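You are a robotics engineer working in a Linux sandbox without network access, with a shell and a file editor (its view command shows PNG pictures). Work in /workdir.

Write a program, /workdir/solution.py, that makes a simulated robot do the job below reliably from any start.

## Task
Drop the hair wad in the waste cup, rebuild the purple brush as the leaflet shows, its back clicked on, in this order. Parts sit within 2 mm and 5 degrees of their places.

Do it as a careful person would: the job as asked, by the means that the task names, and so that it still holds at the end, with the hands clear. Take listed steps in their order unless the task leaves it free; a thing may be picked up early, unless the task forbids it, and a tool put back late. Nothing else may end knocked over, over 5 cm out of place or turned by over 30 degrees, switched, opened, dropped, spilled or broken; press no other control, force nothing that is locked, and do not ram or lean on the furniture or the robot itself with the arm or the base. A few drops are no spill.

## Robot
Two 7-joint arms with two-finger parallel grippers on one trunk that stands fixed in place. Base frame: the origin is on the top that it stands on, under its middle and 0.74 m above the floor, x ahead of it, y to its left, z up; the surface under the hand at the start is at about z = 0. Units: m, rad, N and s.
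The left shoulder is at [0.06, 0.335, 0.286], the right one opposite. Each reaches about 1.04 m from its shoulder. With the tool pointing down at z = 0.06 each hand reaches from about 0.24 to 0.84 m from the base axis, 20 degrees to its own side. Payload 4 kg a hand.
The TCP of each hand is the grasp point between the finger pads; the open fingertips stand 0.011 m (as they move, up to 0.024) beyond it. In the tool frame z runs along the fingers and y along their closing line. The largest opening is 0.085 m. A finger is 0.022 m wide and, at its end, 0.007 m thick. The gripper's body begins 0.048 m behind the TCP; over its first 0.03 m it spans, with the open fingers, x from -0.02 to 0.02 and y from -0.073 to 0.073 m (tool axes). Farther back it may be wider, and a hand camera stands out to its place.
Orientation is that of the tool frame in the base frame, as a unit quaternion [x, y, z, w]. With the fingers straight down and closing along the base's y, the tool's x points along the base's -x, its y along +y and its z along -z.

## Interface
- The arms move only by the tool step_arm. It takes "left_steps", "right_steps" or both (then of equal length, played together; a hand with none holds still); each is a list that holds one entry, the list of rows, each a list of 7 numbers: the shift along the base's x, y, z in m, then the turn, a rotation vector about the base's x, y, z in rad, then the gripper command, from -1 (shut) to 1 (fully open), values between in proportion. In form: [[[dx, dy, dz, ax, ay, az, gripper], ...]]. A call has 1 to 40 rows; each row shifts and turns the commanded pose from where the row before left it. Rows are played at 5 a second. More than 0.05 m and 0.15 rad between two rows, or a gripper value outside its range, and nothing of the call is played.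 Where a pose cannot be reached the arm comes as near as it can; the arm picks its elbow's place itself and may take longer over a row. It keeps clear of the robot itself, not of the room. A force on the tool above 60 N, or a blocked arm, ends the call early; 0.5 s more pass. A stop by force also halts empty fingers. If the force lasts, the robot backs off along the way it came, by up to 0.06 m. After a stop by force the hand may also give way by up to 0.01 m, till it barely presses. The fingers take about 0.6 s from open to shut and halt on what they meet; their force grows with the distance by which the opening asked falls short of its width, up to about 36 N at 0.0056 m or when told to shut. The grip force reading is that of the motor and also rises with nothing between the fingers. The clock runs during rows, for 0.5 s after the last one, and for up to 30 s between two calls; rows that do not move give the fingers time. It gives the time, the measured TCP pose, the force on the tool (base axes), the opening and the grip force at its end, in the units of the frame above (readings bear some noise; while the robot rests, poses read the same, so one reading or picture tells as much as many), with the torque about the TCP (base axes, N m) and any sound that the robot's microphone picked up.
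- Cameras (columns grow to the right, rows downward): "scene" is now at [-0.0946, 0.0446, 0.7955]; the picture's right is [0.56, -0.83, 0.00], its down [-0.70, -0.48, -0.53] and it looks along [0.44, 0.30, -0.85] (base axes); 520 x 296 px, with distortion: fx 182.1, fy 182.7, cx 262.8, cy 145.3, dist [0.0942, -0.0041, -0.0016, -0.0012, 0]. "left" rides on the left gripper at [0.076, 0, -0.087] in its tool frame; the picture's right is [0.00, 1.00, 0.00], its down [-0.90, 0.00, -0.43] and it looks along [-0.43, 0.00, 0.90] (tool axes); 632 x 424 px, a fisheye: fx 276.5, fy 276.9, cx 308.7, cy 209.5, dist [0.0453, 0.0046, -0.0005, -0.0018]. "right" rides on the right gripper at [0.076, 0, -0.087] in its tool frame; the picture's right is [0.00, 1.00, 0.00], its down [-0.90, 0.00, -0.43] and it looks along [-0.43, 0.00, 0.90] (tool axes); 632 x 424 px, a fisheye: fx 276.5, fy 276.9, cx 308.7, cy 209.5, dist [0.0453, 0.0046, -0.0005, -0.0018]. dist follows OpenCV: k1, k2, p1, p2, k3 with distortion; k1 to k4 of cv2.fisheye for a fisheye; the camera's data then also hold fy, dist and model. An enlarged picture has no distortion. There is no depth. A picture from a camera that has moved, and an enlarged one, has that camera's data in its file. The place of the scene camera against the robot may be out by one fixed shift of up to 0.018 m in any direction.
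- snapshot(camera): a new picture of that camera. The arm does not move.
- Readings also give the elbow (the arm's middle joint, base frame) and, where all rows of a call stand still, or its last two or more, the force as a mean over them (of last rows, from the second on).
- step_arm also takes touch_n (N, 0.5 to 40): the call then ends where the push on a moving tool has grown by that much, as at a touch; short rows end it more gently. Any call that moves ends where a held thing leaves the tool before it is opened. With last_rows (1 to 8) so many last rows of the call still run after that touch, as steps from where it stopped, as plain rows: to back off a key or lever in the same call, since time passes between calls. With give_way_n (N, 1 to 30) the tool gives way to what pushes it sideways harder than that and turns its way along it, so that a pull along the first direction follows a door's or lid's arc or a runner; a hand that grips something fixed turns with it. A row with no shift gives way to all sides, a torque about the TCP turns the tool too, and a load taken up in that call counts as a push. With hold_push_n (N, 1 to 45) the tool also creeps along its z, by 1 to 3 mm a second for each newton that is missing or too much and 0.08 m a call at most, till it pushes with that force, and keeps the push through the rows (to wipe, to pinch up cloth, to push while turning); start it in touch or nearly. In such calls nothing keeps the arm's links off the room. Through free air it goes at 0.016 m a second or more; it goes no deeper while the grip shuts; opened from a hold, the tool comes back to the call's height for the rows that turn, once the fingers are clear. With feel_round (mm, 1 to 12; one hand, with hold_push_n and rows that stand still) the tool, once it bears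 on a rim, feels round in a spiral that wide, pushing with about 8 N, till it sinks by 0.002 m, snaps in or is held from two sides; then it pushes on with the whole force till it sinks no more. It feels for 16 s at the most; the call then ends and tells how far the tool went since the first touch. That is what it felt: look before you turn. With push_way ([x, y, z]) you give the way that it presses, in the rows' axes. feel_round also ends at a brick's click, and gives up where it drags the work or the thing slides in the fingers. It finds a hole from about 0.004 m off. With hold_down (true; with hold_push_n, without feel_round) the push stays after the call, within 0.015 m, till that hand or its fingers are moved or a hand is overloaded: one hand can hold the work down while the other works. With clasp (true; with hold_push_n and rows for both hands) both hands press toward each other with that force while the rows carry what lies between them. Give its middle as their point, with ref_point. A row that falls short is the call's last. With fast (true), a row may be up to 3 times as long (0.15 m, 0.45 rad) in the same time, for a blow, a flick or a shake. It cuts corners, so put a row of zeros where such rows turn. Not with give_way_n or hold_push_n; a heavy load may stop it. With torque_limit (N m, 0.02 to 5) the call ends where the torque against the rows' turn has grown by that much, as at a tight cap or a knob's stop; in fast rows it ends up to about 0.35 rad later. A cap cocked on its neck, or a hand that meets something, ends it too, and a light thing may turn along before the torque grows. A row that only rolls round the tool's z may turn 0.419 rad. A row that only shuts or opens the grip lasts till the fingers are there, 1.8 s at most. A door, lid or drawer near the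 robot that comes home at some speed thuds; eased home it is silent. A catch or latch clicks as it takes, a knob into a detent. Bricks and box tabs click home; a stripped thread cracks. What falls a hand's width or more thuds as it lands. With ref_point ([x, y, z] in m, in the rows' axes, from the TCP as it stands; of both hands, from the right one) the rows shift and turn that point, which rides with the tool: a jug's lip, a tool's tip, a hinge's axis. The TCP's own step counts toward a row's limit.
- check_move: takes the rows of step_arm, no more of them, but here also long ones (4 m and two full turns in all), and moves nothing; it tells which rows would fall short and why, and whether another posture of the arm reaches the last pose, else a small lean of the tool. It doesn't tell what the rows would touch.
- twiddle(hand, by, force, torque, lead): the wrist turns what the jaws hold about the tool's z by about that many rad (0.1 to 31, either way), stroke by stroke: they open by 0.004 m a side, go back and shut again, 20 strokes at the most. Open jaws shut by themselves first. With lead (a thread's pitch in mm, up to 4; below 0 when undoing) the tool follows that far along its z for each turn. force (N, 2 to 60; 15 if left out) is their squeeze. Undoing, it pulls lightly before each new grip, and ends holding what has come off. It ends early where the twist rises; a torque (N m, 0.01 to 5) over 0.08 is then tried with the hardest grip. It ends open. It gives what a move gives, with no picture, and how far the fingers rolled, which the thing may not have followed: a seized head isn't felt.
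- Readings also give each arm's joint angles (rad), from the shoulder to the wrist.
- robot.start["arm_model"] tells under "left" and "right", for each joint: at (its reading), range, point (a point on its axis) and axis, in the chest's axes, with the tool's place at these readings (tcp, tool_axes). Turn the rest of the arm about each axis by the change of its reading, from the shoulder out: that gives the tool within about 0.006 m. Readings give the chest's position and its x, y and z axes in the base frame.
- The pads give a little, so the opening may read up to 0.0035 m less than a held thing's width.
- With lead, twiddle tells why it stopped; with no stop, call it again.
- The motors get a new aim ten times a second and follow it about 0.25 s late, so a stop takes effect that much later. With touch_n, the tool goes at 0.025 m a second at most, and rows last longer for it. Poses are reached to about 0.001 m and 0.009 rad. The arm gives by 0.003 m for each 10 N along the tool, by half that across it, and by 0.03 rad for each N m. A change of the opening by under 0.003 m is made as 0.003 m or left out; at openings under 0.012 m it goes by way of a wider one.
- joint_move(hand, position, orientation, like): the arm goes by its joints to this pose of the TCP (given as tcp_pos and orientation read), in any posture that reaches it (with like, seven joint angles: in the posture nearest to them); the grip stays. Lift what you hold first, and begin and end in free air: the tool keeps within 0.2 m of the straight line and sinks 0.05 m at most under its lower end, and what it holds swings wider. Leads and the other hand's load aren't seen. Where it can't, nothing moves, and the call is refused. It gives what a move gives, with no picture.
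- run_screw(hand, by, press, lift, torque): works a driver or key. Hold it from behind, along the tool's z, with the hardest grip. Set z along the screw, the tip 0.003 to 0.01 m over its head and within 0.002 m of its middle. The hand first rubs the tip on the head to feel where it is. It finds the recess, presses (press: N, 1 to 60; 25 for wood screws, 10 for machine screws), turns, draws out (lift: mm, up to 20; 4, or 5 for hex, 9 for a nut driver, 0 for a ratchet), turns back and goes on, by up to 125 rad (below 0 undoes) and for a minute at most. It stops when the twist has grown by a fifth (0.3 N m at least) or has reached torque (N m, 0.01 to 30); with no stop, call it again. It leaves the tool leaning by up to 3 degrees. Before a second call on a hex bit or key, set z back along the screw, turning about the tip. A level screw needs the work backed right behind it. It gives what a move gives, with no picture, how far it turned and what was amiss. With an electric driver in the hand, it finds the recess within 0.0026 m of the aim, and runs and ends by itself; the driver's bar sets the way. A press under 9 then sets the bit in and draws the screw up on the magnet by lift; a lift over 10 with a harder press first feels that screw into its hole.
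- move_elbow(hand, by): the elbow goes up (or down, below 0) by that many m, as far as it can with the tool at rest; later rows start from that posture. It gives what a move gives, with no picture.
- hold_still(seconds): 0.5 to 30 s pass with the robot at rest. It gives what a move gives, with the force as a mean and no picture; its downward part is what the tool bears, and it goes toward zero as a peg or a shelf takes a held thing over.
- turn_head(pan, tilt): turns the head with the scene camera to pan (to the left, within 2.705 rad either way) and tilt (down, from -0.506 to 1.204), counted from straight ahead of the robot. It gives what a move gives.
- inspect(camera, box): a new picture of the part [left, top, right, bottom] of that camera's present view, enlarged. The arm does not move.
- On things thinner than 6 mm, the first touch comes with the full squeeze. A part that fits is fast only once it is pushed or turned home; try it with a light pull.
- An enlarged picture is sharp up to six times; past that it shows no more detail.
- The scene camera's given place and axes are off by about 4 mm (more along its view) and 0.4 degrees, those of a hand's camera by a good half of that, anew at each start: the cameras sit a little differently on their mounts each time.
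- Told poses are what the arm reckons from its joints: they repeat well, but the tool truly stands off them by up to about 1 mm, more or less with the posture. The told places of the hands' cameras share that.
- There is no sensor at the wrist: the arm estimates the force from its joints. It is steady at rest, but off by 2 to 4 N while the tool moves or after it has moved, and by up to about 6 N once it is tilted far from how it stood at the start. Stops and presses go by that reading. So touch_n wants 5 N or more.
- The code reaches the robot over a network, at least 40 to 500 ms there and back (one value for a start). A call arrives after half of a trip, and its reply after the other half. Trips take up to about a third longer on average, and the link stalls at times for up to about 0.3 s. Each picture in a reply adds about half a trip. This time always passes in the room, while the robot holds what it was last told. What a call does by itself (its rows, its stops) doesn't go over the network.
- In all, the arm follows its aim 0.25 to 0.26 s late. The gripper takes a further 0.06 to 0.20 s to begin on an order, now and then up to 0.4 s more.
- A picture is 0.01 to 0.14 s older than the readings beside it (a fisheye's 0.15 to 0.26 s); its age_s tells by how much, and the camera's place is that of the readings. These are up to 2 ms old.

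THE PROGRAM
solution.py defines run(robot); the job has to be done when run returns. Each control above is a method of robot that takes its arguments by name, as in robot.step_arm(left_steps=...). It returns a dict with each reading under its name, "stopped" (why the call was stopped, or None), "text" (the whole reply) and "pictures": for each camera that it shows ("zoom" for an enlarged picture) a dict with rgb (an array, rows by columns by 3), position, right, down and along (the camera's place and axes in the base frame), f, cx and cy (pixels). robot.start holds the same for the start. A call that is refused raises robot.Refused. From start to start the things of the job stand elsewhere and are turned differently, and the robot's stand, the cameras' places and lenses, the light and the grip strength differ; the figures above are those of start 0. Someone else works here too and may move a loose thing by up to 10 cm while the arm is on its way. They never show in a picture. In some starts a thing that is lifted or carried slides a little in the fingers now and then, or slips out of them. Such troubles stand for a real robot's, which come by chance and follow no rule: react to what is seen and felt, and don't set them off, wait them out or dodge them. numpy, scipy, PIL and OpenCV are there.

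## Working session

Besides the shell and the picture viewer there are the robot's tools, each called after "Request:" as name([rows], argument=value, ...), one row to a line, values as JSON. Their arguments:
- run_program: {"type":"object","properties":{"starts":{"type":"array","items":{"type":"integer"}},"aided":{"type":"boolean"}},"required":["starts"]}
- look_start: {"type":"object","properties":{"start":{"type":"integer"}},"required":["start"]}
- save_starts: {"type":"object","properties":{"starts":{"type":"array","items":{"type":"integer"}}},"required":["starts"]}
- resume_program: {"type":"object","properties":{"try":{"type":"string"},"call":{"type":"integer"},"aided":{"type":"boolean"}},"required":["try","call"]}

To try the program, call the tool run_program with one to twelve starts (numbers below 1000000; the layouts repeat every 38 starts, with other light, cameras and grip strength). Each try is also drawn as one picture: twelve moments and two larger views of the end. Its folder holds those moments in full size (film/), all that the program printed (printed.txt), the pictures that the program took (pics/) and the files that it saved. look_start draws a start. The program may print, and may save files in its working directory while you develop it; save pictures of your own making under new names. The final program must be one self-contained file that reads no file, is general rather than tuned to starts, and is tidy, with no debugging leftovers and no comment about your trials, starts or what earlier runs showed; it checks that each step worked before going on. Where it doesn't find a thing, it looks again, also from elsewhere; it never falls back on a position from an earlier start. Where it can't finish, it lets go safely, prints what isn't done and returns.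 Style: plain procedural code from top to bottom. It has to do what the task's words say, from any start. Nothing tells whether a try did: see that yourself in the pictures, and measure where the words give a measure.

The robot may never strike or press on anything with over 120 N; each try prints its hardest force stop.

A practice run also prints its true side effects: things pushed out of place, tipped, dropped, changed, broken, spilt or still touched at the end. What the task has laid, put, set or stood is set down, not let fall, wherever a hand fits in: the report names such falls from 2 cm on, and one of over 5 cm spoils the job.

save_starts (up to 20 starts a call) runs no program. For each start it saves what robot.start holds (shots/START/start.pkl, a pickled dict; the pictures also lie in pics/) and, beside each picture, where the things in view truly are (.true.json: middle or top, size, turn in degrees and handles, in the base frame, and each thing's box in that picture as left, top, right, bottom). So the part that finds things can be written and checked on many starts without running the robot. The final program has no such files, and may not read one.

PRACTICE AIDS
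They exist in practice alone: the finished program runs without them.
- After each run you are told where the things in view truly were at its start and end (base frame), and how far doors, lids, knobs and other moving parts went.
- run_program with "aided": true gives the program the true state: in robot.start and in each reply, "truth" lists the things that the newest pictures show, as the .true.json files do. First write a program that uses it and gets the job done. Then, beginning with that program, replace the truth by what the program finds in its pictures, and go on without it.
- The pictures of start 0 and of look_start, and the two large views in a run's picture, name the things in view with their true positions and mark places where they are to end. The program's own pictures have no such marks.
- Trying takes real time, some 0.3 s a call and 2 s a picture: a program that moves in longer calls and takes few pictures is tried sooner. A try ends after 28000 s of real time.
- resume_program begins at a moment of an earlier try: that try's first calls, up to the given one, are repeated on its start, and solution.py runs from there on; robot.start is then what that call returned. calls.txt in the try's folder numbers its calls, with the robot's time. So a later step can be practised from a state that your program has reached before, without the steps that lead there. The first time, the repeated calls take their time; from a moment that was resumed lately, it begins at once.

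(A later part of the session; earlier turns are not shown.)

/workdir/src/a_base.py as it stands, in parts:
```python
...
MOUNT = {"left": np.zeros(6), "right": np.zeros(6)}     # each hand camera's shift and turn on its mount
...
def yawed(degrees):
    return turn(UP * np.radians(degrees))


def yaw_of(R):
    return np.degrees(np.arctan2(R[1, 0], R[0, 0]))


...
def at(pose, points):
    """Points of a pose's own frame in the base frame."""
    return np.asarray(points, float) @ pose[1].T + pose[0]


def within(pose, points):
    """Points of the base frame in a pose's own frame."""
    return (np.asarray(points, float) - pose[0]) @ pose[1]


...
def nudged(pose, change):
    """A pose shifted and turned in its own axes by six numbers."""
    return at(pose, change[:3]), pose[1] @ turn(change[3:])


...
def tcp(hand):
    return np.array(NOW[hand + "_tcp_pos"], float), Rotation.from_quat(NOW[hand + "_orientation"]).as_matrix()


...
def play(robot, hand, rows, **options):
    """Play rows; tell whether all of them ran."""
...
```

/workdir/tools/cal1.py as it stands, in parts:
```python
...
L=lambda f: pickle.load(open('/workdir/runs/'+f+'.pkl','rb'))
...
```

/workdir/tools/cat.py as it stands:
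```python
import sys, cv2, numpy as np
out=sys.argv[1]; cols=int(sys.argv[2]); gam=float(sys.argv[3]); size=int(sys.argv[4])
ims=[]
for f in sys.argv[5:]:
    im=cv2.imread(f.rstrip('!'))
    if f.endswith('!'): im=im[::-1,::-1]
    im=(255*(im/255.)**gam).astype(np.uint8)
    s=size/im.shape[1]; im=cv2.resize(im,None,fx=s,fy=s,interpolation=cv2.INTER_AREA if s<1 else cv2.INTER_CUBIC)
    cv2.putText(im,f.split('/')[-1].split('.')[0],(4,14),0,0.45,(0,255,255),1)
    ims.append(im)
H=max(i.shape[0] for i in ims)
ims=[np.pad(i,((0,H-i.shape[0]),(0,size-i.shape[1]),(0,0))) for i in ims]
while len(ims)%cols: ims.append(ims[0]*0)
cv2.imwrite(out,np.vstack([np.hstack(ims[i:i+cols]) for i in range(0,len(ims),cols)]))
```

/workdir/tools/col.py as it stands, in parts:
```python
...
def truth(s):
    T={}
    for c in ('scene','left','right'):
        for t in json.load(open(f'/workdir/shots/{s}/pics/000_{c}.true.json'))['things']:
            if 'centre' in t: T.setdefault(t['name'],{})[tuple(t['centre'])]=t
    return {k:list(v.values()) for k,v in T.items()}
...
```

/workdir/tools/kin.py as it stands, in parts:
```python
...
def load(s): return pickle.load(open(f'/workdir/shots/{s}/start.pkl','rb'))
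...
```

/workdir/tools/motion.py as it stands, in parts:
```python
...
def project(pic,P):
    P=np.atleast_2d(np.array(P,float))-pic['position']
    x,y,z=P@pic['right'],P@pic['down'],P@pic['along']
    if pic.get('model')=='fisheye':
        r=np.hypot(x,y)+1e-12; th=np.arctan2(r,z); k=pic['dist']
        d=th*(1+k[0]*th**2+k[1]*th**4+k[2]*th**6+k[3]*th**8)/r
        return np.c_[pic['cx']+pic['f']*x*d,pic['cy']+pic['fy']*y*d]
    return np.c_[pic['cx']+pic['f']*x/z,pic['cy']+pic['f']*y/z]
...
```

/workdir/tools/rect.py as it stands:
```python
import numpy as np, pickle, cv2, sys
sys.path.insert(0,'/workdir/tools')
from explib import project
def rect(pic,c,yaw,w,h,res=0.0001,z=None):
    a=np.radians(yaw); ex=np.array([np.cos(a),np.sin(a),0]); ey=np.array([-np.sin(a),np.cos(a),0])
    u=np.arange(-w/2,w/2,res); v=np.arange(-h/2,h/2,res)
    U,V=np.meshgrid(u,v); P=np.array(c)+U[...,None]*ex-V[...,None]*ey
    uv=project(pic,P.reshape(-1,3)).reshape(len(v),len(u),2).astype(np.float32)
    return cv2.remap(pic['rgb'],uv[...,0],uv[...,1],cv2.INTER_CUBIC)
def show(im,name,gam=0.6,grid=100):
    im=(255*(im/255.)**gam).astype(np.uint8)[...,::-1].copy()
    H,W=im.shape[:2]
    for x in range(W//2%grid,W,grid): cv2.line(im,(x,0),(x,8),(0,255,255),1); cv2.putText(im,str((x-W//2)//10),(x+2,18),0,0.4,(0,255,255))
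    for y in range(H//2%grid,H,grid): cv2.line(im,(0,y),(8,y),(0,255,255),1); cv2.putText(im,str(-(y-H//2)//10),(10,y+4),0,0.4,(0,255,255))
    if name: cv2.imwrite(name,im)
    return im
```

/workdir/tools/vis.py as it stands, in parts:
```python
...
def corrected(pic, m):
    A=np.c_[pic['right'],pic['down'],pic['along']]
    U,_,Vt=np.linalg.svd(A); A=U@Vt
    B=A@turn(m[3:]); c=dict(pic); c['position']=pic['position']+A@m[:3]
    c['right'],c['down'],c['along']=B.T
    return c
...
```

View /workdir/view/a.png

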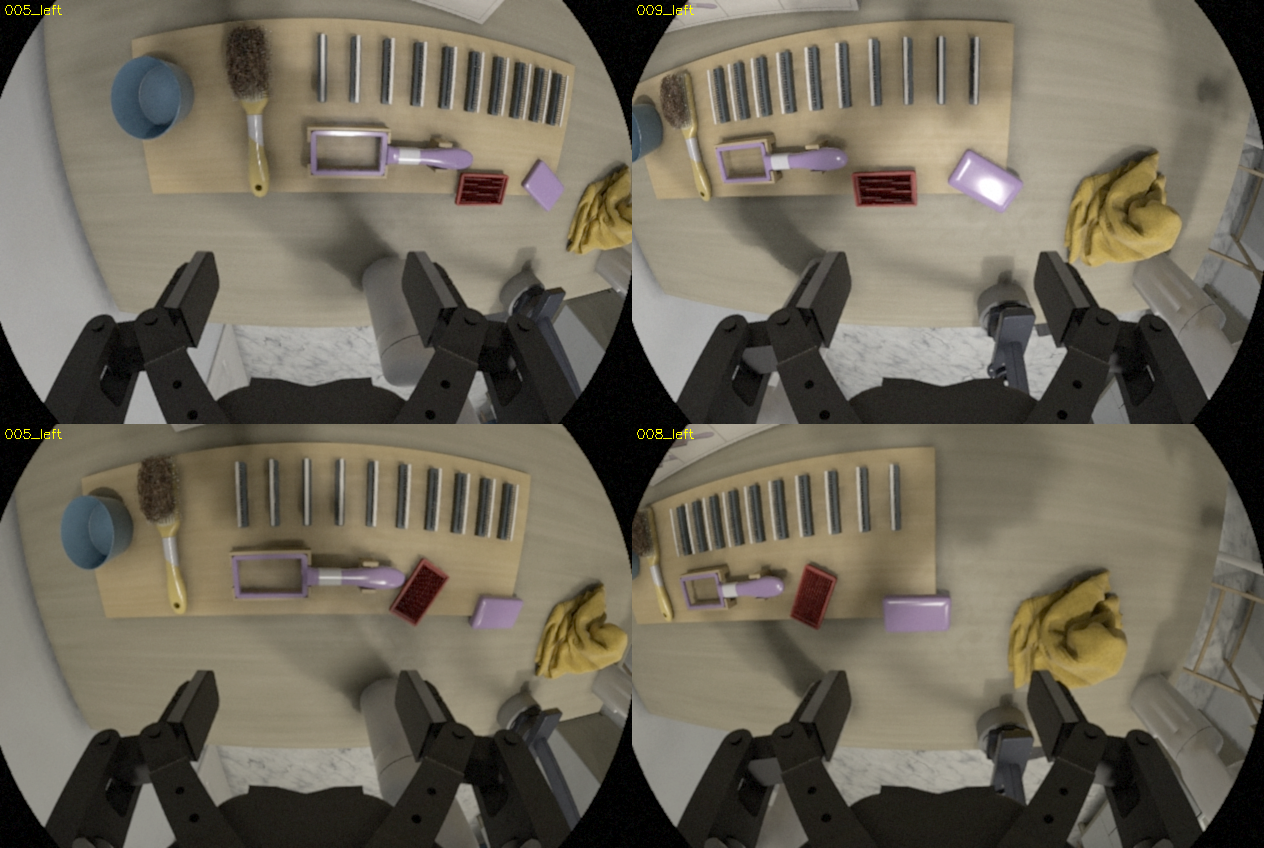

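```bash
cd /workdir; cat > tools/wb.py <<'E'
import sys; sys.path.insert(0,'/workdir/tools')
from col import *
out={}
for s in range(38):
    d=pickle.load(open(f'/workdir/shots/{s}/start.pkl','rb')); T=truth(s)
    r=np.array(T['pin row'][0]['centre']); w=np.array(T['hair wad'][0]['centre']); a=np.radians(T['hair wad'][0]['yaw']); u=np.array([np.cos(a),np.sin(a),0])
    B=r-[.052,.08,0]; B[2]=0
    pts={'board':B+[.09,.13,.012],'board2':B+[.0,-.25,.012],'table':B+[.15,-.05,0],'table2':B+[.1,-.45,0],'wad':w,'yellow':w-u*.14-[0,0,.025],'band':w-u*.085-[0,0,.025],'back':np.array(T['purple brush back'][0]['centre'])+[0,0,.007],'handle':B+[-.055,-.1,.05],'cush':np.array(T['red brush cushion'][0]['centre'])+[0,0,.006],'shirt':B+[-.147,-.56,.04]}
    if 'waste cup' in T: pts['cup']=np.array(T['waste cup'][0]['centre'])
    for cam in ('left','right'):
        pic=d['pictures'][cam]; im=cv2.GaussianBlur(pic['rgb'].astype(np.float32),(0,0),2)
        g=np.concatenate([pic['rgb'][345:420,90:195].reshape(-1,3),pic['rgb'][345:420,425:530].reshape(-1,3)]).astype(float)
        g=g[g[:,1]<np.percentile(g[:,1],50)].mean(0)
        out.setdefault('grip',[]).append([np.log(g[0]/g[1]),np.log(g[2]/g[1]),g[1]])
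        for k,p in pts.items():
            x,y=project(pic,p)[0].round().astype(int)
            if 60<x<570 and 10<y<235: 
                c=(im[y,x]+2)/g*g[1]; out.setdefault(k,[]).append([np.log(c[0]/c[1]),np.log(c[2]/c[1]),c[1]])
for k,v in out.items():
    v=np.array(v); print(f'{k:8s}',len(v),'R/G',np.percentile(v[:,0],[0,10,50,90,100]).round(2),'B/G',np.percentile(v[:,1],[0,10,50,90,100]).round(2),'G',np.percentile(v[:,2],[0,50,100]).round())
E
python3 tools/wb.py; python3 tools/cat.py view/a.png 3 0.7 520 runs/010_start0/{bare,incup,held}.png
```

```text
grip     76 R/G [-0.12 -0.03  0.03  0.11  0.22] B/G [-0.28 -0.19 -0.11 -0.03  0.02] G [ 5. 11. 16.]
board    49 R/G [0.01 0.07 0.11 0.14 0.17] B/G [-0.33 -0.29 -0.25 -0.21 -0.13] G [ 50.  96. 142.]
board2   70 R/G [-0.02  0.05  0.09  0.13  0.17] B/G [-0.28 -0.26 -0.22 -0.17 -0.1 ] G [ 96. 130. 171.]
table    75 R/G [-0.08 -0.02  0.02  0.05  0.08] B/G [-0.15 -0.13 -0.09 -0.04  0.05] G [ 53.  96. 131.]
wad      39 R/G [0.08 0.13 0.18 0.21 0.27] B/G [-0.26 -0.22 -0.18 -0.14 -0.05] G [18. 32. 53.]
yellow   31 R/G [0.03 0.05 0.09 0.13 0.16] B/G [-0.54 -0.51 -0.44 -0.32 -0.29] G [ 62. 156. 198.]
band     38 R/G [-0.13 -0.07 -0.02  0.02  0.05] B/G [-0.08  0.05  0.1   0.13  0.21] G [ 67. 162. 203.]
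back     41 R/G [-0.11  0.02  0.15  0.19  0.24] B/G [0.05 0.14 0.38 0.45 0.49] G [ 98. 124. 257.]
handle   67 R/G [0.05 0.1  0.15 0.18 0.21] B/G [0.22 0.35 0.39 0.44 0.5 ] G [ 45.  89. 162.]
cush     52 R/G [0.5  0.66 1.07 1.26 1.37] B/G [-0.17 -0.1  -0.04  0.03  0.09] G [ 6. 17. 39.]
table2   51 R/G [-0.05 -0.02  0.02  0.05  0.09] B/G [-0.14 -0.12 -0.08 -0.03 -0.02] G [ 83. 110. 145.]
shirt    13 R/G [0.14 0.15 0.18 0.22 0.23] B/G [-0.96 -0.87 -0.8  -0.75 -0.72] G [ 29. 102. 143.]
cup      8 R/G [-0.34 -0.34 -0.31 -0.27 -0.23] B/G [0.22 0.23 0.26 0.3  0.3 ] G [50. 77. 97.]
```

View /workdir/view/a.png

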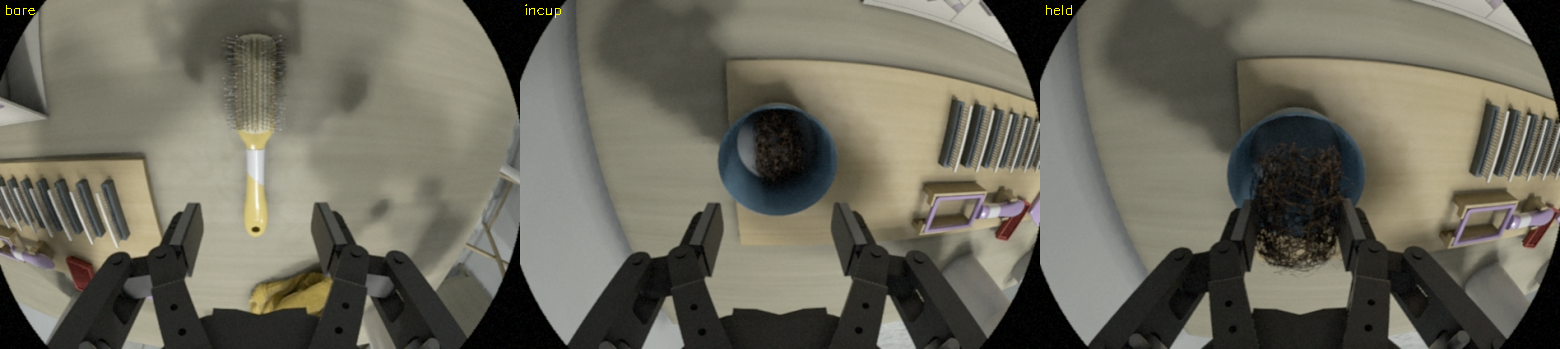

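```bash
cd /workdir; cat > src/b_see.py <<'E'
# ---------------------------------------------------------------- pictures

def camera_pose(picture, mount=None):
    mount = MOUNT[picture["hand"]] if mount is None else mount
    axes = np.c_[picture["right"], picture["down"], picture["along"]]
    return nudged((np.array(picture["position"]), axes), mount)


def project(picture, points, mount=None):
    x, y, z = np.moveaxis(within(camera_pose(picture, mount), points), -1, 0)
    if picture.get("model") != "fisheye":
        return np.stack([picture["cx"] + picture["f"] * x / z, picture["cy"] + picture["f"] * y / z], -1)
    radius = np.hypot(x, y) + 1e-12
    angle = np.arctan2(radius, z)
    scale = angle * np.polyval(np.r_[picture["dist"][::-1], 1], angle ** 2) / radius
    return np.stack([picture["cx"] + picture["f"] * x * scale, picture["cy"] + picture["fy"] * y * scale], -1)


def colours(picture, pixels):
    """The colours at a two-dimensional array of pixel places."""
    return cv2.remap(picture["rgb"].astype(np.float32), pixels.astype(np.float32), None, cv2.INTER_LINEAR,
                     borderMode=cv2.BORDER_REPLICATE)


def in_view(picture, pixels):
    height, width = picture["rgb"].shape[:2]
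    u, v = pixels[..., 0], pixels[..., 1]
    inside = (u > 2) & (v > 2) & (u < width - 3) & (v < height - 3)
    if picture.get("model") == "fisheye":
        inside &= np.hypot(u - picture["cx"], v - picture["cy"]) < 1.13 * picture["f"]
    return inside


def look(robot, hand):
    play(robot, hand, [np.zeros(6)])
    return dict(robot.snapshot(camera=hand)["pictures"][hand], hand=hand, tool=tcp(hand))


def look_closely(robot, hand, points):
    """An enlarged picture round these points."""
    play(robot, hand, [np.zeros(6)])
    first = robot.start["pictures"][hand]
    then = np.array(robot.start[hand + "_tcp_pos"]), Rotation.from_quat(robot.start[hand + "_orientation"]).as_matrix()
    pixels = project(dict(first, hand=hand), at(then, within(tcp(hand), points)))
    size = np.array(first["rgb"].shape[1::-1])
    half = np.clip(np.ptp(pixels, axis=0).max() / 2 + 14, 53, size[1] / 2 - 1)
    middle = np.clip((pixels.min(0) + pixels.max(0)) / 2, half, size - half)
    box = [int(v) for v in np.r_[middle - half, middle + half]]
    return dict(robot.inspect(camera=hand, box=box)["pictures"]["zoom"], hand=hand, tool=tcp(hand))


# ---------------------------------------------------------------- finding things

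def ramp(value, low, high):
    return np.clip((value - low) / (high - low), 0, 1).astype(np.float32)


def tint_map(picture, tint):
    """How much each pixel of a whole picture has a tint, from 0 to 1."""
    maps = picture.setdefault("maps", {})
    if not maps:
        red, green, blue = np.moveaxis(np.log(cv2.GaussianBlur(picture["rgb"].astype(np.float32), (0, 0), 0.7) + 4), -1, 0)
        red, blue = red - green, blue - green
        usual_blue = cv2.medianBlur(np.clip(128 + 100 * blue, 0, 255).astype(np.uint8), 91) / 100 - 1.28
        usual_green = cv2.medianBlur((40 * green).astype(np.uint8), 151) / 40
        grain = cv2.blur(np.abs(green - cv2.medianBlur(green, 5)), (7, 7))
        maps["red"] = ramp(red, 0.25, 0.45)
        maps["purple"] = ramp(np.minimum(red + blue, blue), -0.07, 0.13)
        maps["blue"] = ramp(blue - red, 0.1, 0.3)
        maps["yellow"] = ramp(usual_blue - blue, 0.03, 0.18) * ramp(green - usual_green, -0.5, -0.2)
        maps["white"] = ramp(blue - usual_blue, 0.03, 0.15) * ramp(green - usual_green, -0.3, 0.0)
        maps["hair"] = ramp(usual_green - green, 0.3, 0.7) * ramp(red - blue, 0.15, 0.3) * ramp(red, 0.55, 0.4)
        maps["grain"] = grain
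    return maps[tint]


def slab(x, y, half_length, half_width, middle=0.0):
    return (np.abs(x - middle) <= half_length) & (np.abs(y) <= half_width)


def pattern(name, x, y):
    """Where a thing shows which tint, seen from above: (tint, area with it, area without it)."""
    if name == "brush":
        shaft = slab(x, y, 0.04, 0.011, -0.07) | slab(x, y, 0.007, 0.011, 0.012)
        band = slab(x, y, 0.015, 0.009, -0.012)
        return [("yellow", shaft, slab(x, y, 0.07, 0.022, -0.05)), ("white", band, slab(x, y, 0.04, 0.018, -0.02))]
    if name == "cup":
        return [("blue", np.hypot(x, y) < 0.052, np.hypot(x, y) < 0.066)]
    if name == "frame":
        rim = slab(x, y, 0.049, 0.029) & ~slab(x, y, 0.043, 0.023)
        return [("purple", rim, slab(x, y, 0.056, 0.036)),
                ("purple", slab(x, y, 0.035, 0.011, -0.14), slab(x, y, 0.035, 0.025, -0.14))]
    tint, (length, width) = {"cushion": ("red", (0.0455, 0.026)), "back": ("purple", (0.049, 0.029)),
                             "wad": ("hair", (0.041, 0.024)), "row": ("white", (0.041, 0.002))}[name]
    margin = min(0.01, 2 * width)
    return [(tint, slab(x, y, length, width), slab(x, y, length + margin, width + margin))]


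def match(picture, name, centre, span, yaws, step):
    """The best level pose for a thing's pattern within a span round a centre, and its score."""
    size = int({"brush": 0.125, "frame": 0.18}.get(name, 0.07) / step)
    count = int(span / step) + size
    x, y = np.mgrid[-count:count + 1, -count:count + 1] * step
    pixels = project(picture, centre + np.stack([x, y, 0 * x], -1)).astype(np.float32)
    seen = in_view(picture, pixels)
    near = slice(count - size, count + size + 1)
    views = {tint: seen * cv2.remap(tint_map(picture, tint), pixels, None, cv2.INTER_LINEAR)
             for tint, _, _ in pattern(name, 0.0, 0.0)}
    best = -1.0, None
    for yaw in yaws:
        cos, sin = np.cos(np.radians(yaw)), np.sin(np.radians(yaw))
        parts = pattern(name, (cos * x + sin * y)[near, near], (cos * y - sin * x)[near, near])
        scores = 0.0
        for tint, inner, outer in parts:
            kernel = inner / inner.sum() - (outer & ~inner) / (outer & ~inner).sum()
            scores = scores + cv2.matchTemplate(views[tint], kernel.astype(np.float32), cv2.TM_CCORR) / len(parts)
        i, j = np.unravel_index(np.argmax(scores), scores.shape)
        if scores[i, j] > best[0]:
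            best = scores[i, j], (centre + [x[i + size, 0], y[0, j + size], 0], yawed(yaw))
    return best


def search(picture, name, centre, span):
    """A thing's level pose at the height of the centre, or None where it is not seen."""
    turns = {"cup": 1, "brush": 360, "frame": 360}.get(name, 180)
    score, pose = match(picture, name, np.array(centre, float), span, range(0, turns, 5), 0.003)
    yaws = yaw_of(pose[1]) + np.arange(-5, 5.1) if name != "cup" else [0]
    score, pose = match(picture, name, pose[0], 0.008, yaws, 0.001)
    return pose, score


E
cat > tools/ld.py <<'E'
import sys, json, glob, pickle, os
import numpy as np, cv2
def load(path, hand=None):
    p=json.load(open(path[:-4]+'.json')); p={k:(np.array(v) if isinstance(v,list) else v) for k,v in p.items()}
    p['rgb']=cv2.imread(path)[...,::-1].copy(); p['hand']=hand or ('right' if 'right' in os.path.basename(path) else 'left')
    return p
def code(*files):
    g={}
    for f in files: exec(compile(open('/workdir/src/'+f).read(),f,'exec'),g)
    return g
def bright(rgb,g=0.65): return (255*(rgb/255.)**g).astype(np.uint8)[...,::-1].copy()
def tile(ims,cols,name='/workdir/view/a.png',w=None):
    if w: ims=[cv2.resize(i,(w,int(i.shape[0]*w/i.shape[1])),interpolation=cv2.INTER_AREA) for i in ims]
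    H=max(i.shape[0] for i in ims); W=max(i.shape[1] for i in ims)
    ims=[np.pad(i if i.ndim==3 else np.dstack([i]*3),((0,H-i.shape[0]),(0,W-i.shape[1]),(0,0))) for i in ims]
    while len(ims)%cols: ims.append(ims[0]*0)
    cv2.imwrite(name,np.vstack([np.hstack(ims[i:i+cols]) for i in range(0,len(ims),cols)]))
E
cat > tools/t1.py <<'E'
import sys; sys.path.insert(0,'/workdir/tools')
from ld import *
globals().update(code('a_base.py','b_see.py'))
ims=[]
for f in ['runs/011_start1/pics/005_left.png','runs/011_start21/pics/008_left.png','shots/13/pics/000_left.png','shots/25/pics/000_left.png']:
    p=load(f); m=lambda t:(255*tint_map(p,t)).astype(np.uint8)
    ims+=[bright(p['rgb']),np.dstack([m('purple'),m('blue'),m('red')]),np.dstack([m('white'),m('yellow'),m('hair')]),np.clip(tint_map(p,'grain')*3000,0,255).astype(np.uint8)]
tile([i[:300] for i in ims],4,w=400)
E
python3 tools/t1.py
```

```text
(no output)
```

View /workdir/view/a.png

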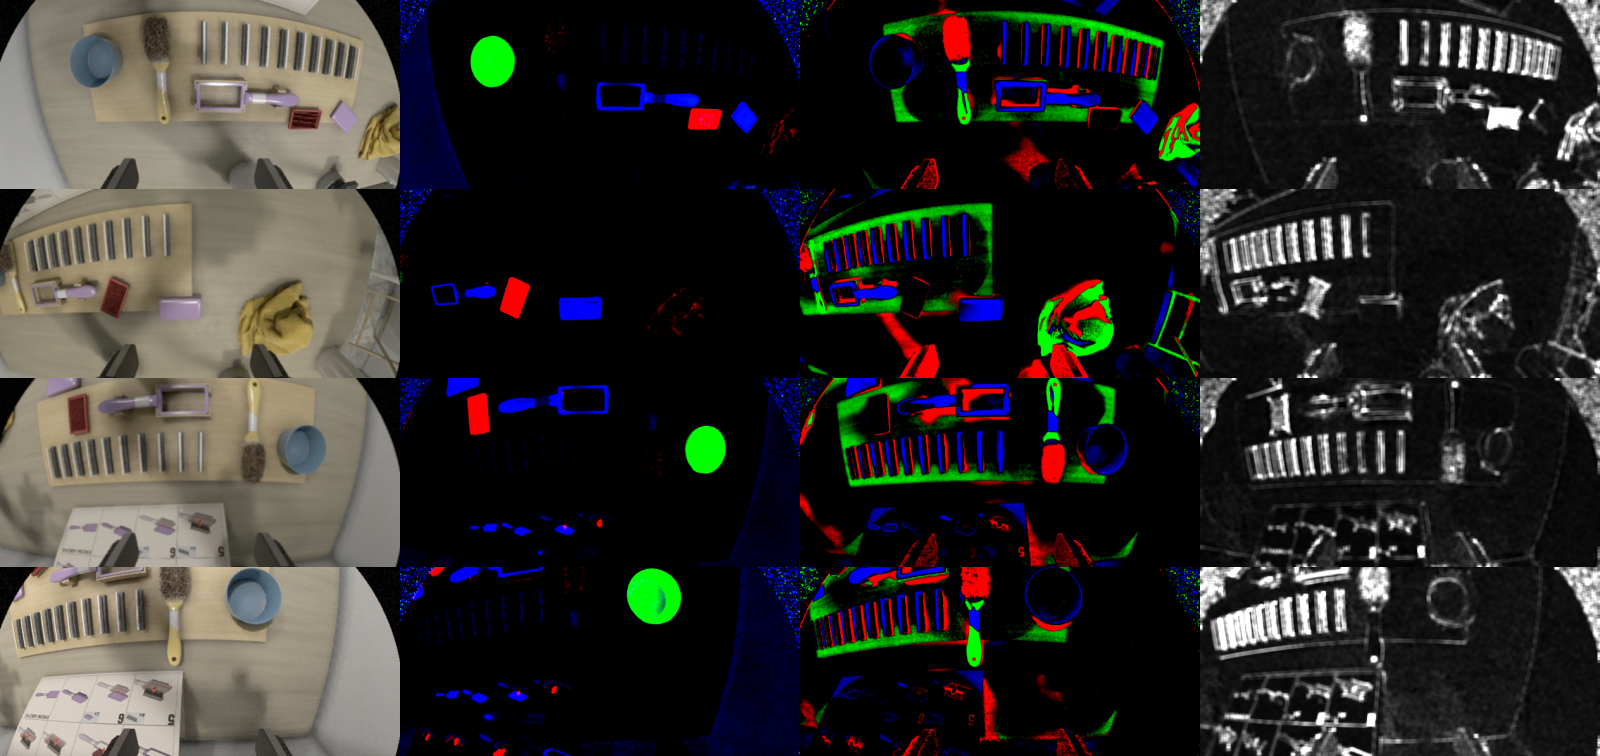

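```bash
cd /workdir; python3 - <<'E'
s=open('src/b_see.py').read()
a=s.index("        usual_blue = "); b=s.index("    return maps[tint]")
s=s[:a]+'''        light = green - cv2.medianBlur((40 * green).astype(np.uint8), 151) / 40
        grain = cv2.blur(np.abs(green - cv2.medianBlur(green, 5)), (7, 7))
        maps["red"] = ramp(red, 0.25, 0.45)
        maps["purple"] = ramp(np.minimum(red + blue, blue), -0.07, 0.13)
        maps["blue"] = ramp(blue - red, 0.1, 0.3)
        maps["yellow"] = ramp(blue, -0.2, -0.55) * ramp(blue, -0.85, -0.7) * ramp(light, -0.5, -0.1)
        maps["white"] = ramp(blue, -0.35, -0.05) * ramp(blue, 0.25, 0.15) * ramp(light, -0.5, 0.1)
        maps["hair"] = (ramp(light, -0.3, -0.7) * ramp(grain, 0.012, 0.03) * ramp(red - blue, 0.15, 0.3)
                        * ramp(red - blue, 1.0, 0.8))
'''+s[b:]
s=s.replace('''        scores = 0.0
''','''        scores = 1.0
''').replace('''            scores = scores + cv2.matchTemplate(views[tint], kernel.astype(np.float32), cv2.TM_CCORR) / len(parts)
''','''            contrast = cv2.matchTemplate(views[tint], kernel.astype(np.float32), cv2.TM_CCORR)
            scores = scores * np.maximum(contrast, 0) ** (1 / len(parts))
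''')
open('src/b_see.py','w').write(s)
E
cat > tools/t2.py <<'E'
import sys,time; sys.path.insert(0,'/workdir/tools')
from ld import *
from col import truth
G=code('a_base.py','b_see.py'); globals().update(G)
res={}
t0=time.time()
for s in range(38):
    T=truth(s); r=np.array(T['pin row'][0]['centre']); w=T['hair wad'][0]; u=yawed(w['yaw'])[:,0]
    tr={'frame':(np.array([r[0]-.107,r[1]-.0355,.04]),90,.04),'brush':(w['centre']-.073*u,w['yaw'],.026),'wad':(w['centre'],w['yaw'],.052),
        'cushion':(T['red brush cushion'][0]['centre'],T['red brush cushion'][0]['yaw'],.022),'back':(T['purple brush back'][0]['centre'],T['purple brush back'][0]['yaw'],.02)}
    if 'waste cup' in T: tr['cup']=(T['waste cup'][0]['centre'],0,.055)
    for cam in ('left','right'):
        p=load(f'shots/{s}/pics/000_{cam}.png')
        for k,(c,yaw,z) in tr.items():
            if len(sys.argv)>1 and k not in sys.argv[1:]: continue
            c=np.array([c[0],c[1],z]); L={'brush':.11,'frame':.05}.get(k,.045)
            uv=project(p,at((c,yawed(yaw)),[[L,.03,0],[-L,.03,0],[L,-.03,0],[-L,-.03,0]]))
            vis=in_view(p,uv).all() and uv[:,1].max()<250 and np.linalg.norm((c-p['position'])[:2])<.33
            hid=not in_view(p,uv).any()
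            if not(vis or hid): continue
            pose,sc=search(p,k,[0.3,p['position'][1],z],.3)
            per=360 if k in('brush','frame') else 180
            e=np.linalg.norm((pose[0]-c)[:2])*1000; dy=0 if k=='cup' else (yaw_of(pose[1])-yaw+per/2)%per-per/2
            res.setdefault((k,vis),[]).append((sc,e,abs(dy),s))
print(time.time()-t0)
for (k,vis),v in sorted(res.items()):
    v=np.array(v); print(k,'vis' if vis else 'hidden',len(v),'score',np.percentile(v[:,0],[0,10,50,90,100]).round(2),*(('err',np.percentile(v[:,1],[50,90,100]).round(1),'yaw',np.percentile(v[:,2],[50,90,100]).round(1),'bad',v[(v[:,1]>12)|(v[:,2]>8)].round(2).tolist()) if vis else ()))
E
python3 tools/t2.py
```

```text
34.75636386871338
back hidden 11 score [0.24 0.24 0.27 0.38 0.39]
back vis 20 score [0.81 0.83 0.88 0.91 0.92] err [3.3 5.9 7. ] yaw [0.  2.1 5. ] bad []
brush vis 19 score [0.55 0.6  0.64 0.66 0.69] err [2.3 5.5 6.5] yaw [0. 2. 5.] bad []
cup hidden 5 score [0.   0.   0.01 0.03 0.04]
cup vis 8 score [0.83 0.84 0.87 0.94 0.95] err [6.1 7.3 7.7] yaw [0. 0. 0.] bad []
cushion hidden 10 score [0.   0.   0.03 0.04 0.05]
cushion vis 37 score [0.61 0.75 0.85 0.93 0.96] err [ 2.8  5.  11.3] yaw [1. 2. 4.] bad []
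frame hidden 2 score [0.24 0.24 0.26 0.28 0.28]
frame vis 26 score [0.72 0.75 0.8  0.81 0.83] err [2.3 4.6 6.1] yaw [0. 1. 1.] bad []
wad vis 36 score [0.68 0.74 0.8  0.84 0.86] err [ 4.3  7.4 12.9] yaw [2. 4. 9.] bad [[0.72, 12.87, 1.0, 21.0], [0.77, 2.69, 9.0, 23.0]]
```

```bash
cd /workdir; python3 tools/cal1.py | cut -c1-200; cat tools/e3.py | head -40; python3 tools/cat.py view/a.png 4 1 400 view/f{0,2,4,5}.png view/c{0,2}.png view/b{0,2}.png
```

```text
0 f 581.2 1:-0.0/0.2(24) 3:0.5/0.6(24) 4:-0.1/0.8(14) 5:0.2/0.5(24) 6:0.1/1.2(14) 7:-0.4/0.2(24)
1 f 570.8 1:0.2/0.4(24) 3:0.1/0.6(24) 4:-0.5/1.3(13) 5:-0.7/0.3(24) 6:0.3/2.3(13) 7:0.4/0.1(24)
2 f 578.3 1:0.6/1.2(24) 3:-0.4/0.4(24) 4:-0.2/0.8(14) 5:-1.0/0.8(24) 6:0.1/0.2(14) 7:0.5/0.4(24)
3 f 576.2 1:-0.8/0.3(24) 3:-0.2/0.2(24) 4:0.1/0.2(14) 5:6.3/1.9(21) 6:0.9/1.4(14) 7:-0.9/0.7(21)
4 f 527.1 1:-1.9/1.3(24) 3:0.1/0.6(24) 4:-0.1/0.3(14) 5:-0.2/0.2(24) 6:-0.4/2.7(14) 7:0.4/0.4(24)
5 f 557.6 1:0.7/0.4(24) 3:-0.1/0.5(24) 4:0.3/0.4(14) 5:0.4/0.4(24) 6:0.1/0.2(14) 7:0.2/0.3(24)
6 f 716.6 1:0.2/0.5(24) 3:0.8/0.9(24) 4:-0.4/0.8(14) 5:-0.5/0.8(24) 6:-0.4/0.3(14) 7:0.2/0.8(24)
7 f 536.0 1:-1.6/1.0(24) 3:0.6/0.3(24) 4:0.1/0.2(14) 5:-0.9/0.4(24) 6:0.1/0.4(14) 7:0.2/0.4(24)
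cam [-0.73 -1.87 -4.69 -1.86 -7.81  4.51] pose [245.63 469.86  40.83] [-2.000e-02 -2.000e-02  8.985e+01] dims [48.97 29.28 42.56 24.3  42.95 23.97  6.25]
0 f 574.6 0:0.2/0.1(14) 1:0.4/0.2(24) 2:-0.2/0.3(14) 3:-0.3/0.2(24)
1 f 574.6 0:0.3/0.1(14) 1:-0.2/0.1(24) 2:0.0/0.3(14) 3:0.2/0.2(24)
2 f 577.2 0:-0.6/0.1(14) 1:-0.1/0.3(24) 2:0.5/0.2(14) 3:-0.1/0.2(24)
3 f 525.9 0:0.1/0.1(14) 1:-0.1/0.2(24) 2:-0.2/0.2(14) 3:0.2/0.2(24)
cam [-1.   -0.85  2.42  0.87  2.88 -3.68] pose [198.38 258.91  19.35] [-1.0000e-02 -5.0000e-02  1.6521e+02] dims [45.74 26.04 -0.19 41.   19.77]
0 f 584.8 0:0.5/0.2(14) 1:-0.7/0.2(24) 2:1.5/0.4(14) 3:-0.1/0.4(24)
1 f 568.5 0:-0.9/0.4(14) 1:0.5/2.8(24) 2:-2.3/1.2(14) 3:1.2/0.3(24)
2 f 557.6 0:0.4/0.4(14) 1:1.0/1.0(24) 2:-0.0/0.5(14) 3:-0.4/1.1(24)
cam [-1.07 -0.85  2.42  0.87  2.88 -3.68] pose [211.57 143.88  17.36] [-2.3000e-01 -8.0000e-02 -1.1809e+02] dims [47.92 28.41  2.4 ]
def run(robot):
    note(robot.start)
    home(robot,'left',[0.36,0.47,0.22],aim(-150,0))
    F=np.array([0.245,0.4695,0.04])
    for i,(p,R) in enumerate([([0.26,0.47,0.13],aim(-180,0)),([0.27,0.47,0.09],aim(-180,20)),([0.245,0.47,0.1],aim(-90,12)),([0.245,0.50,0.075],aim(-90,45)),([0.28,0.5,0.11],aim(-30,-10)),([0.245,0.5,0.14],aim(-270,-10))]):
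        go(robot,'left',(p,R),rest=2)
        zoomat(robot,'left',F,130,'f%d'%i)
    go(robot,'left',([0.245,0.47,0.12],aim(-180,12)),([0.23,0.47,0.11],aim(-90,12)),rest=2)
    p0,R0=tcp('left')
    for d in [[0]*6,[0]*6]+[[.0003,0,0,0,0,0]]*4+[[-.0003,0,0,0,0,0]]*4+[[0,.0005,0,0,0,0]]*3+[[0,0,0,0,0,.004]]*3+[[0,0,0,0,0,-.004]]*3+[[0,0,-.005,0,0,0]]*3:
        r=play(robot,'left',[np.array(d,float)])
        p,R=tcp('left'); print(d,np.round((p-p0)*1000,1),np.round(turn_between(R0,R)*1000),r['left_force'],r['clock'])
    go(robot,'left',([0.36,0.55,0.15],aim(-180,12)),rest=2)
    C=np.array([0.198,0.26,0.028])
    home(robot,'right',[0.3,0.1,0.22],aim(-105,0))
    for i,(p,R) in enumerate([([0.2,0.25,0.09],aim(-195,0)),([0.2,0.26,0.08],aim(-195,25)),([0.2,0.24,0.08],aim(-285,20)),([0.2,0.24,0.07],aim(-285,45)),([0.24,0.25,0.1],aim(-15,0))]):
        go(robot,'right',(p,R),rest=2)
        zoomat(robot,'right',C,130,'c%d'%i)
    B=np.array([0.211,0.145,0.02])
    for i,(p,R) in enumerate([([0.211,0.145,0.09],aim(-118,0)),([0.211,0.145,0.07],aim(-208,30)),([0.211,0.145,0.07],aim(-298,45))]):
        go(robot,'right',(p,R),rest=2)
        zoomat(robot,'right',B,130,'b%d'%i)
    go(robot,'right',([0.36,0.25,0.17],aim(-270,60)),rest=2)
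    zoomat(robot,'right',[0.39,0.55,0.22],100,'hand')
```

View /workdir/view/a.png

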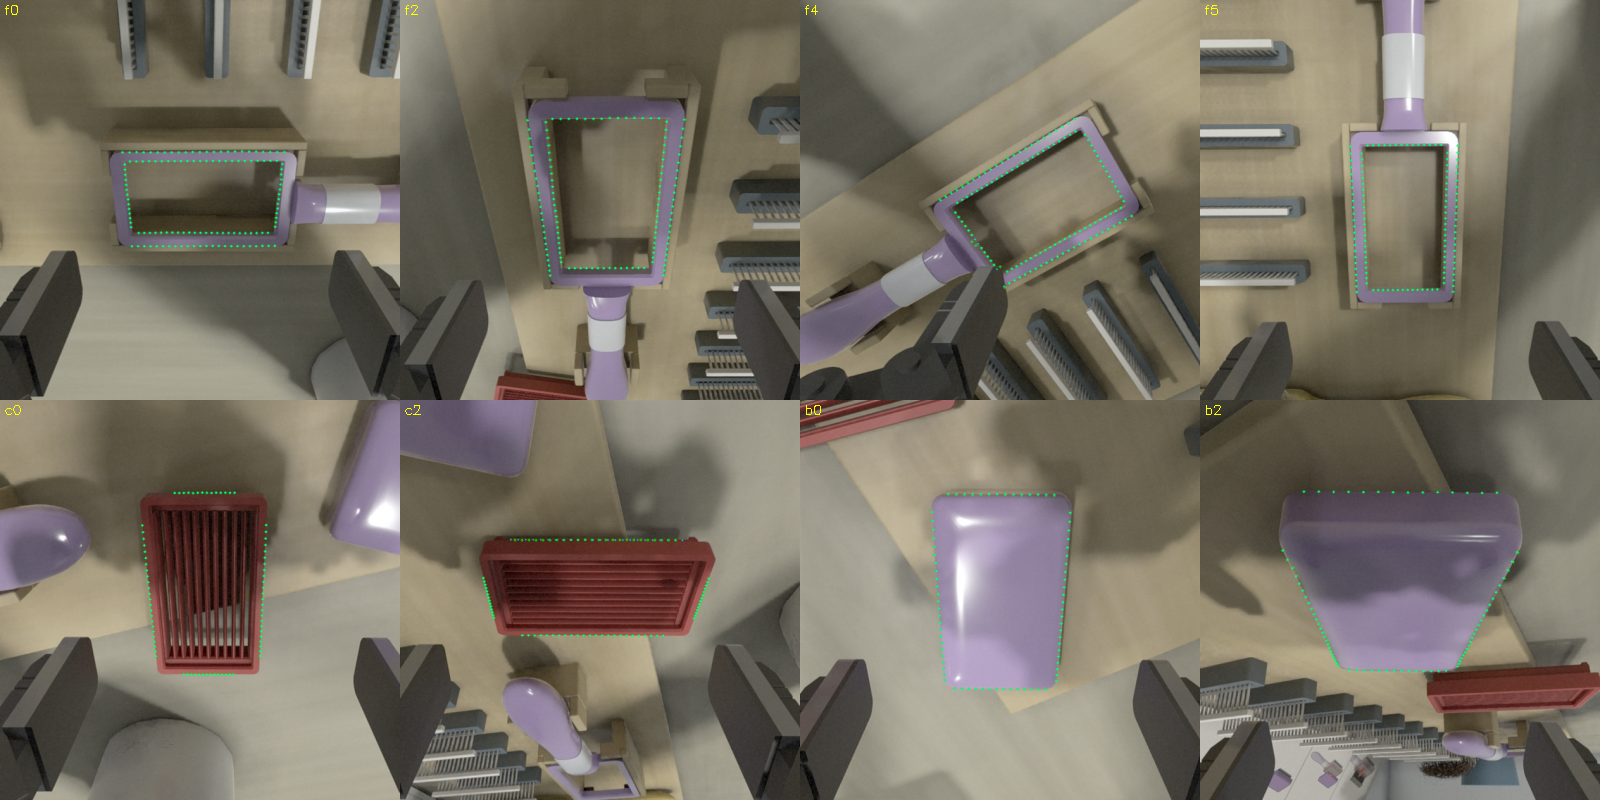

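```bash
cd /workdir
python3 - <<'E'
import sys; sys.path.insert(0,'/workdir/tools')
from cal1 import *
import rect
M=np.array([-.73,-1.87,-4.69,-1.86,-7.81,4.51])/1000
ims=[]
for f,z in (('006_start0/f5',0.04),('006_start0/f0',0.04)):
    c=corrected(L(f),M)
    ims.append(rect.show(rect.rect(c,[.2456,.4698-.05,z],90,.28,.11,0.0002),None,0.6,50))
p=pickle.load(open('shots/0/start.pkl','rb'))['pictures']['left']
ims.append(rect.show(rect.rect(corrected(p,M),[.2456,.4698-.05,.04],90,.28,.11,0.0002),None,0.6,50))
cv2.imwrite('view/a.png',np.vstack(ims[::2]))
E
```

```text
(no output)
```

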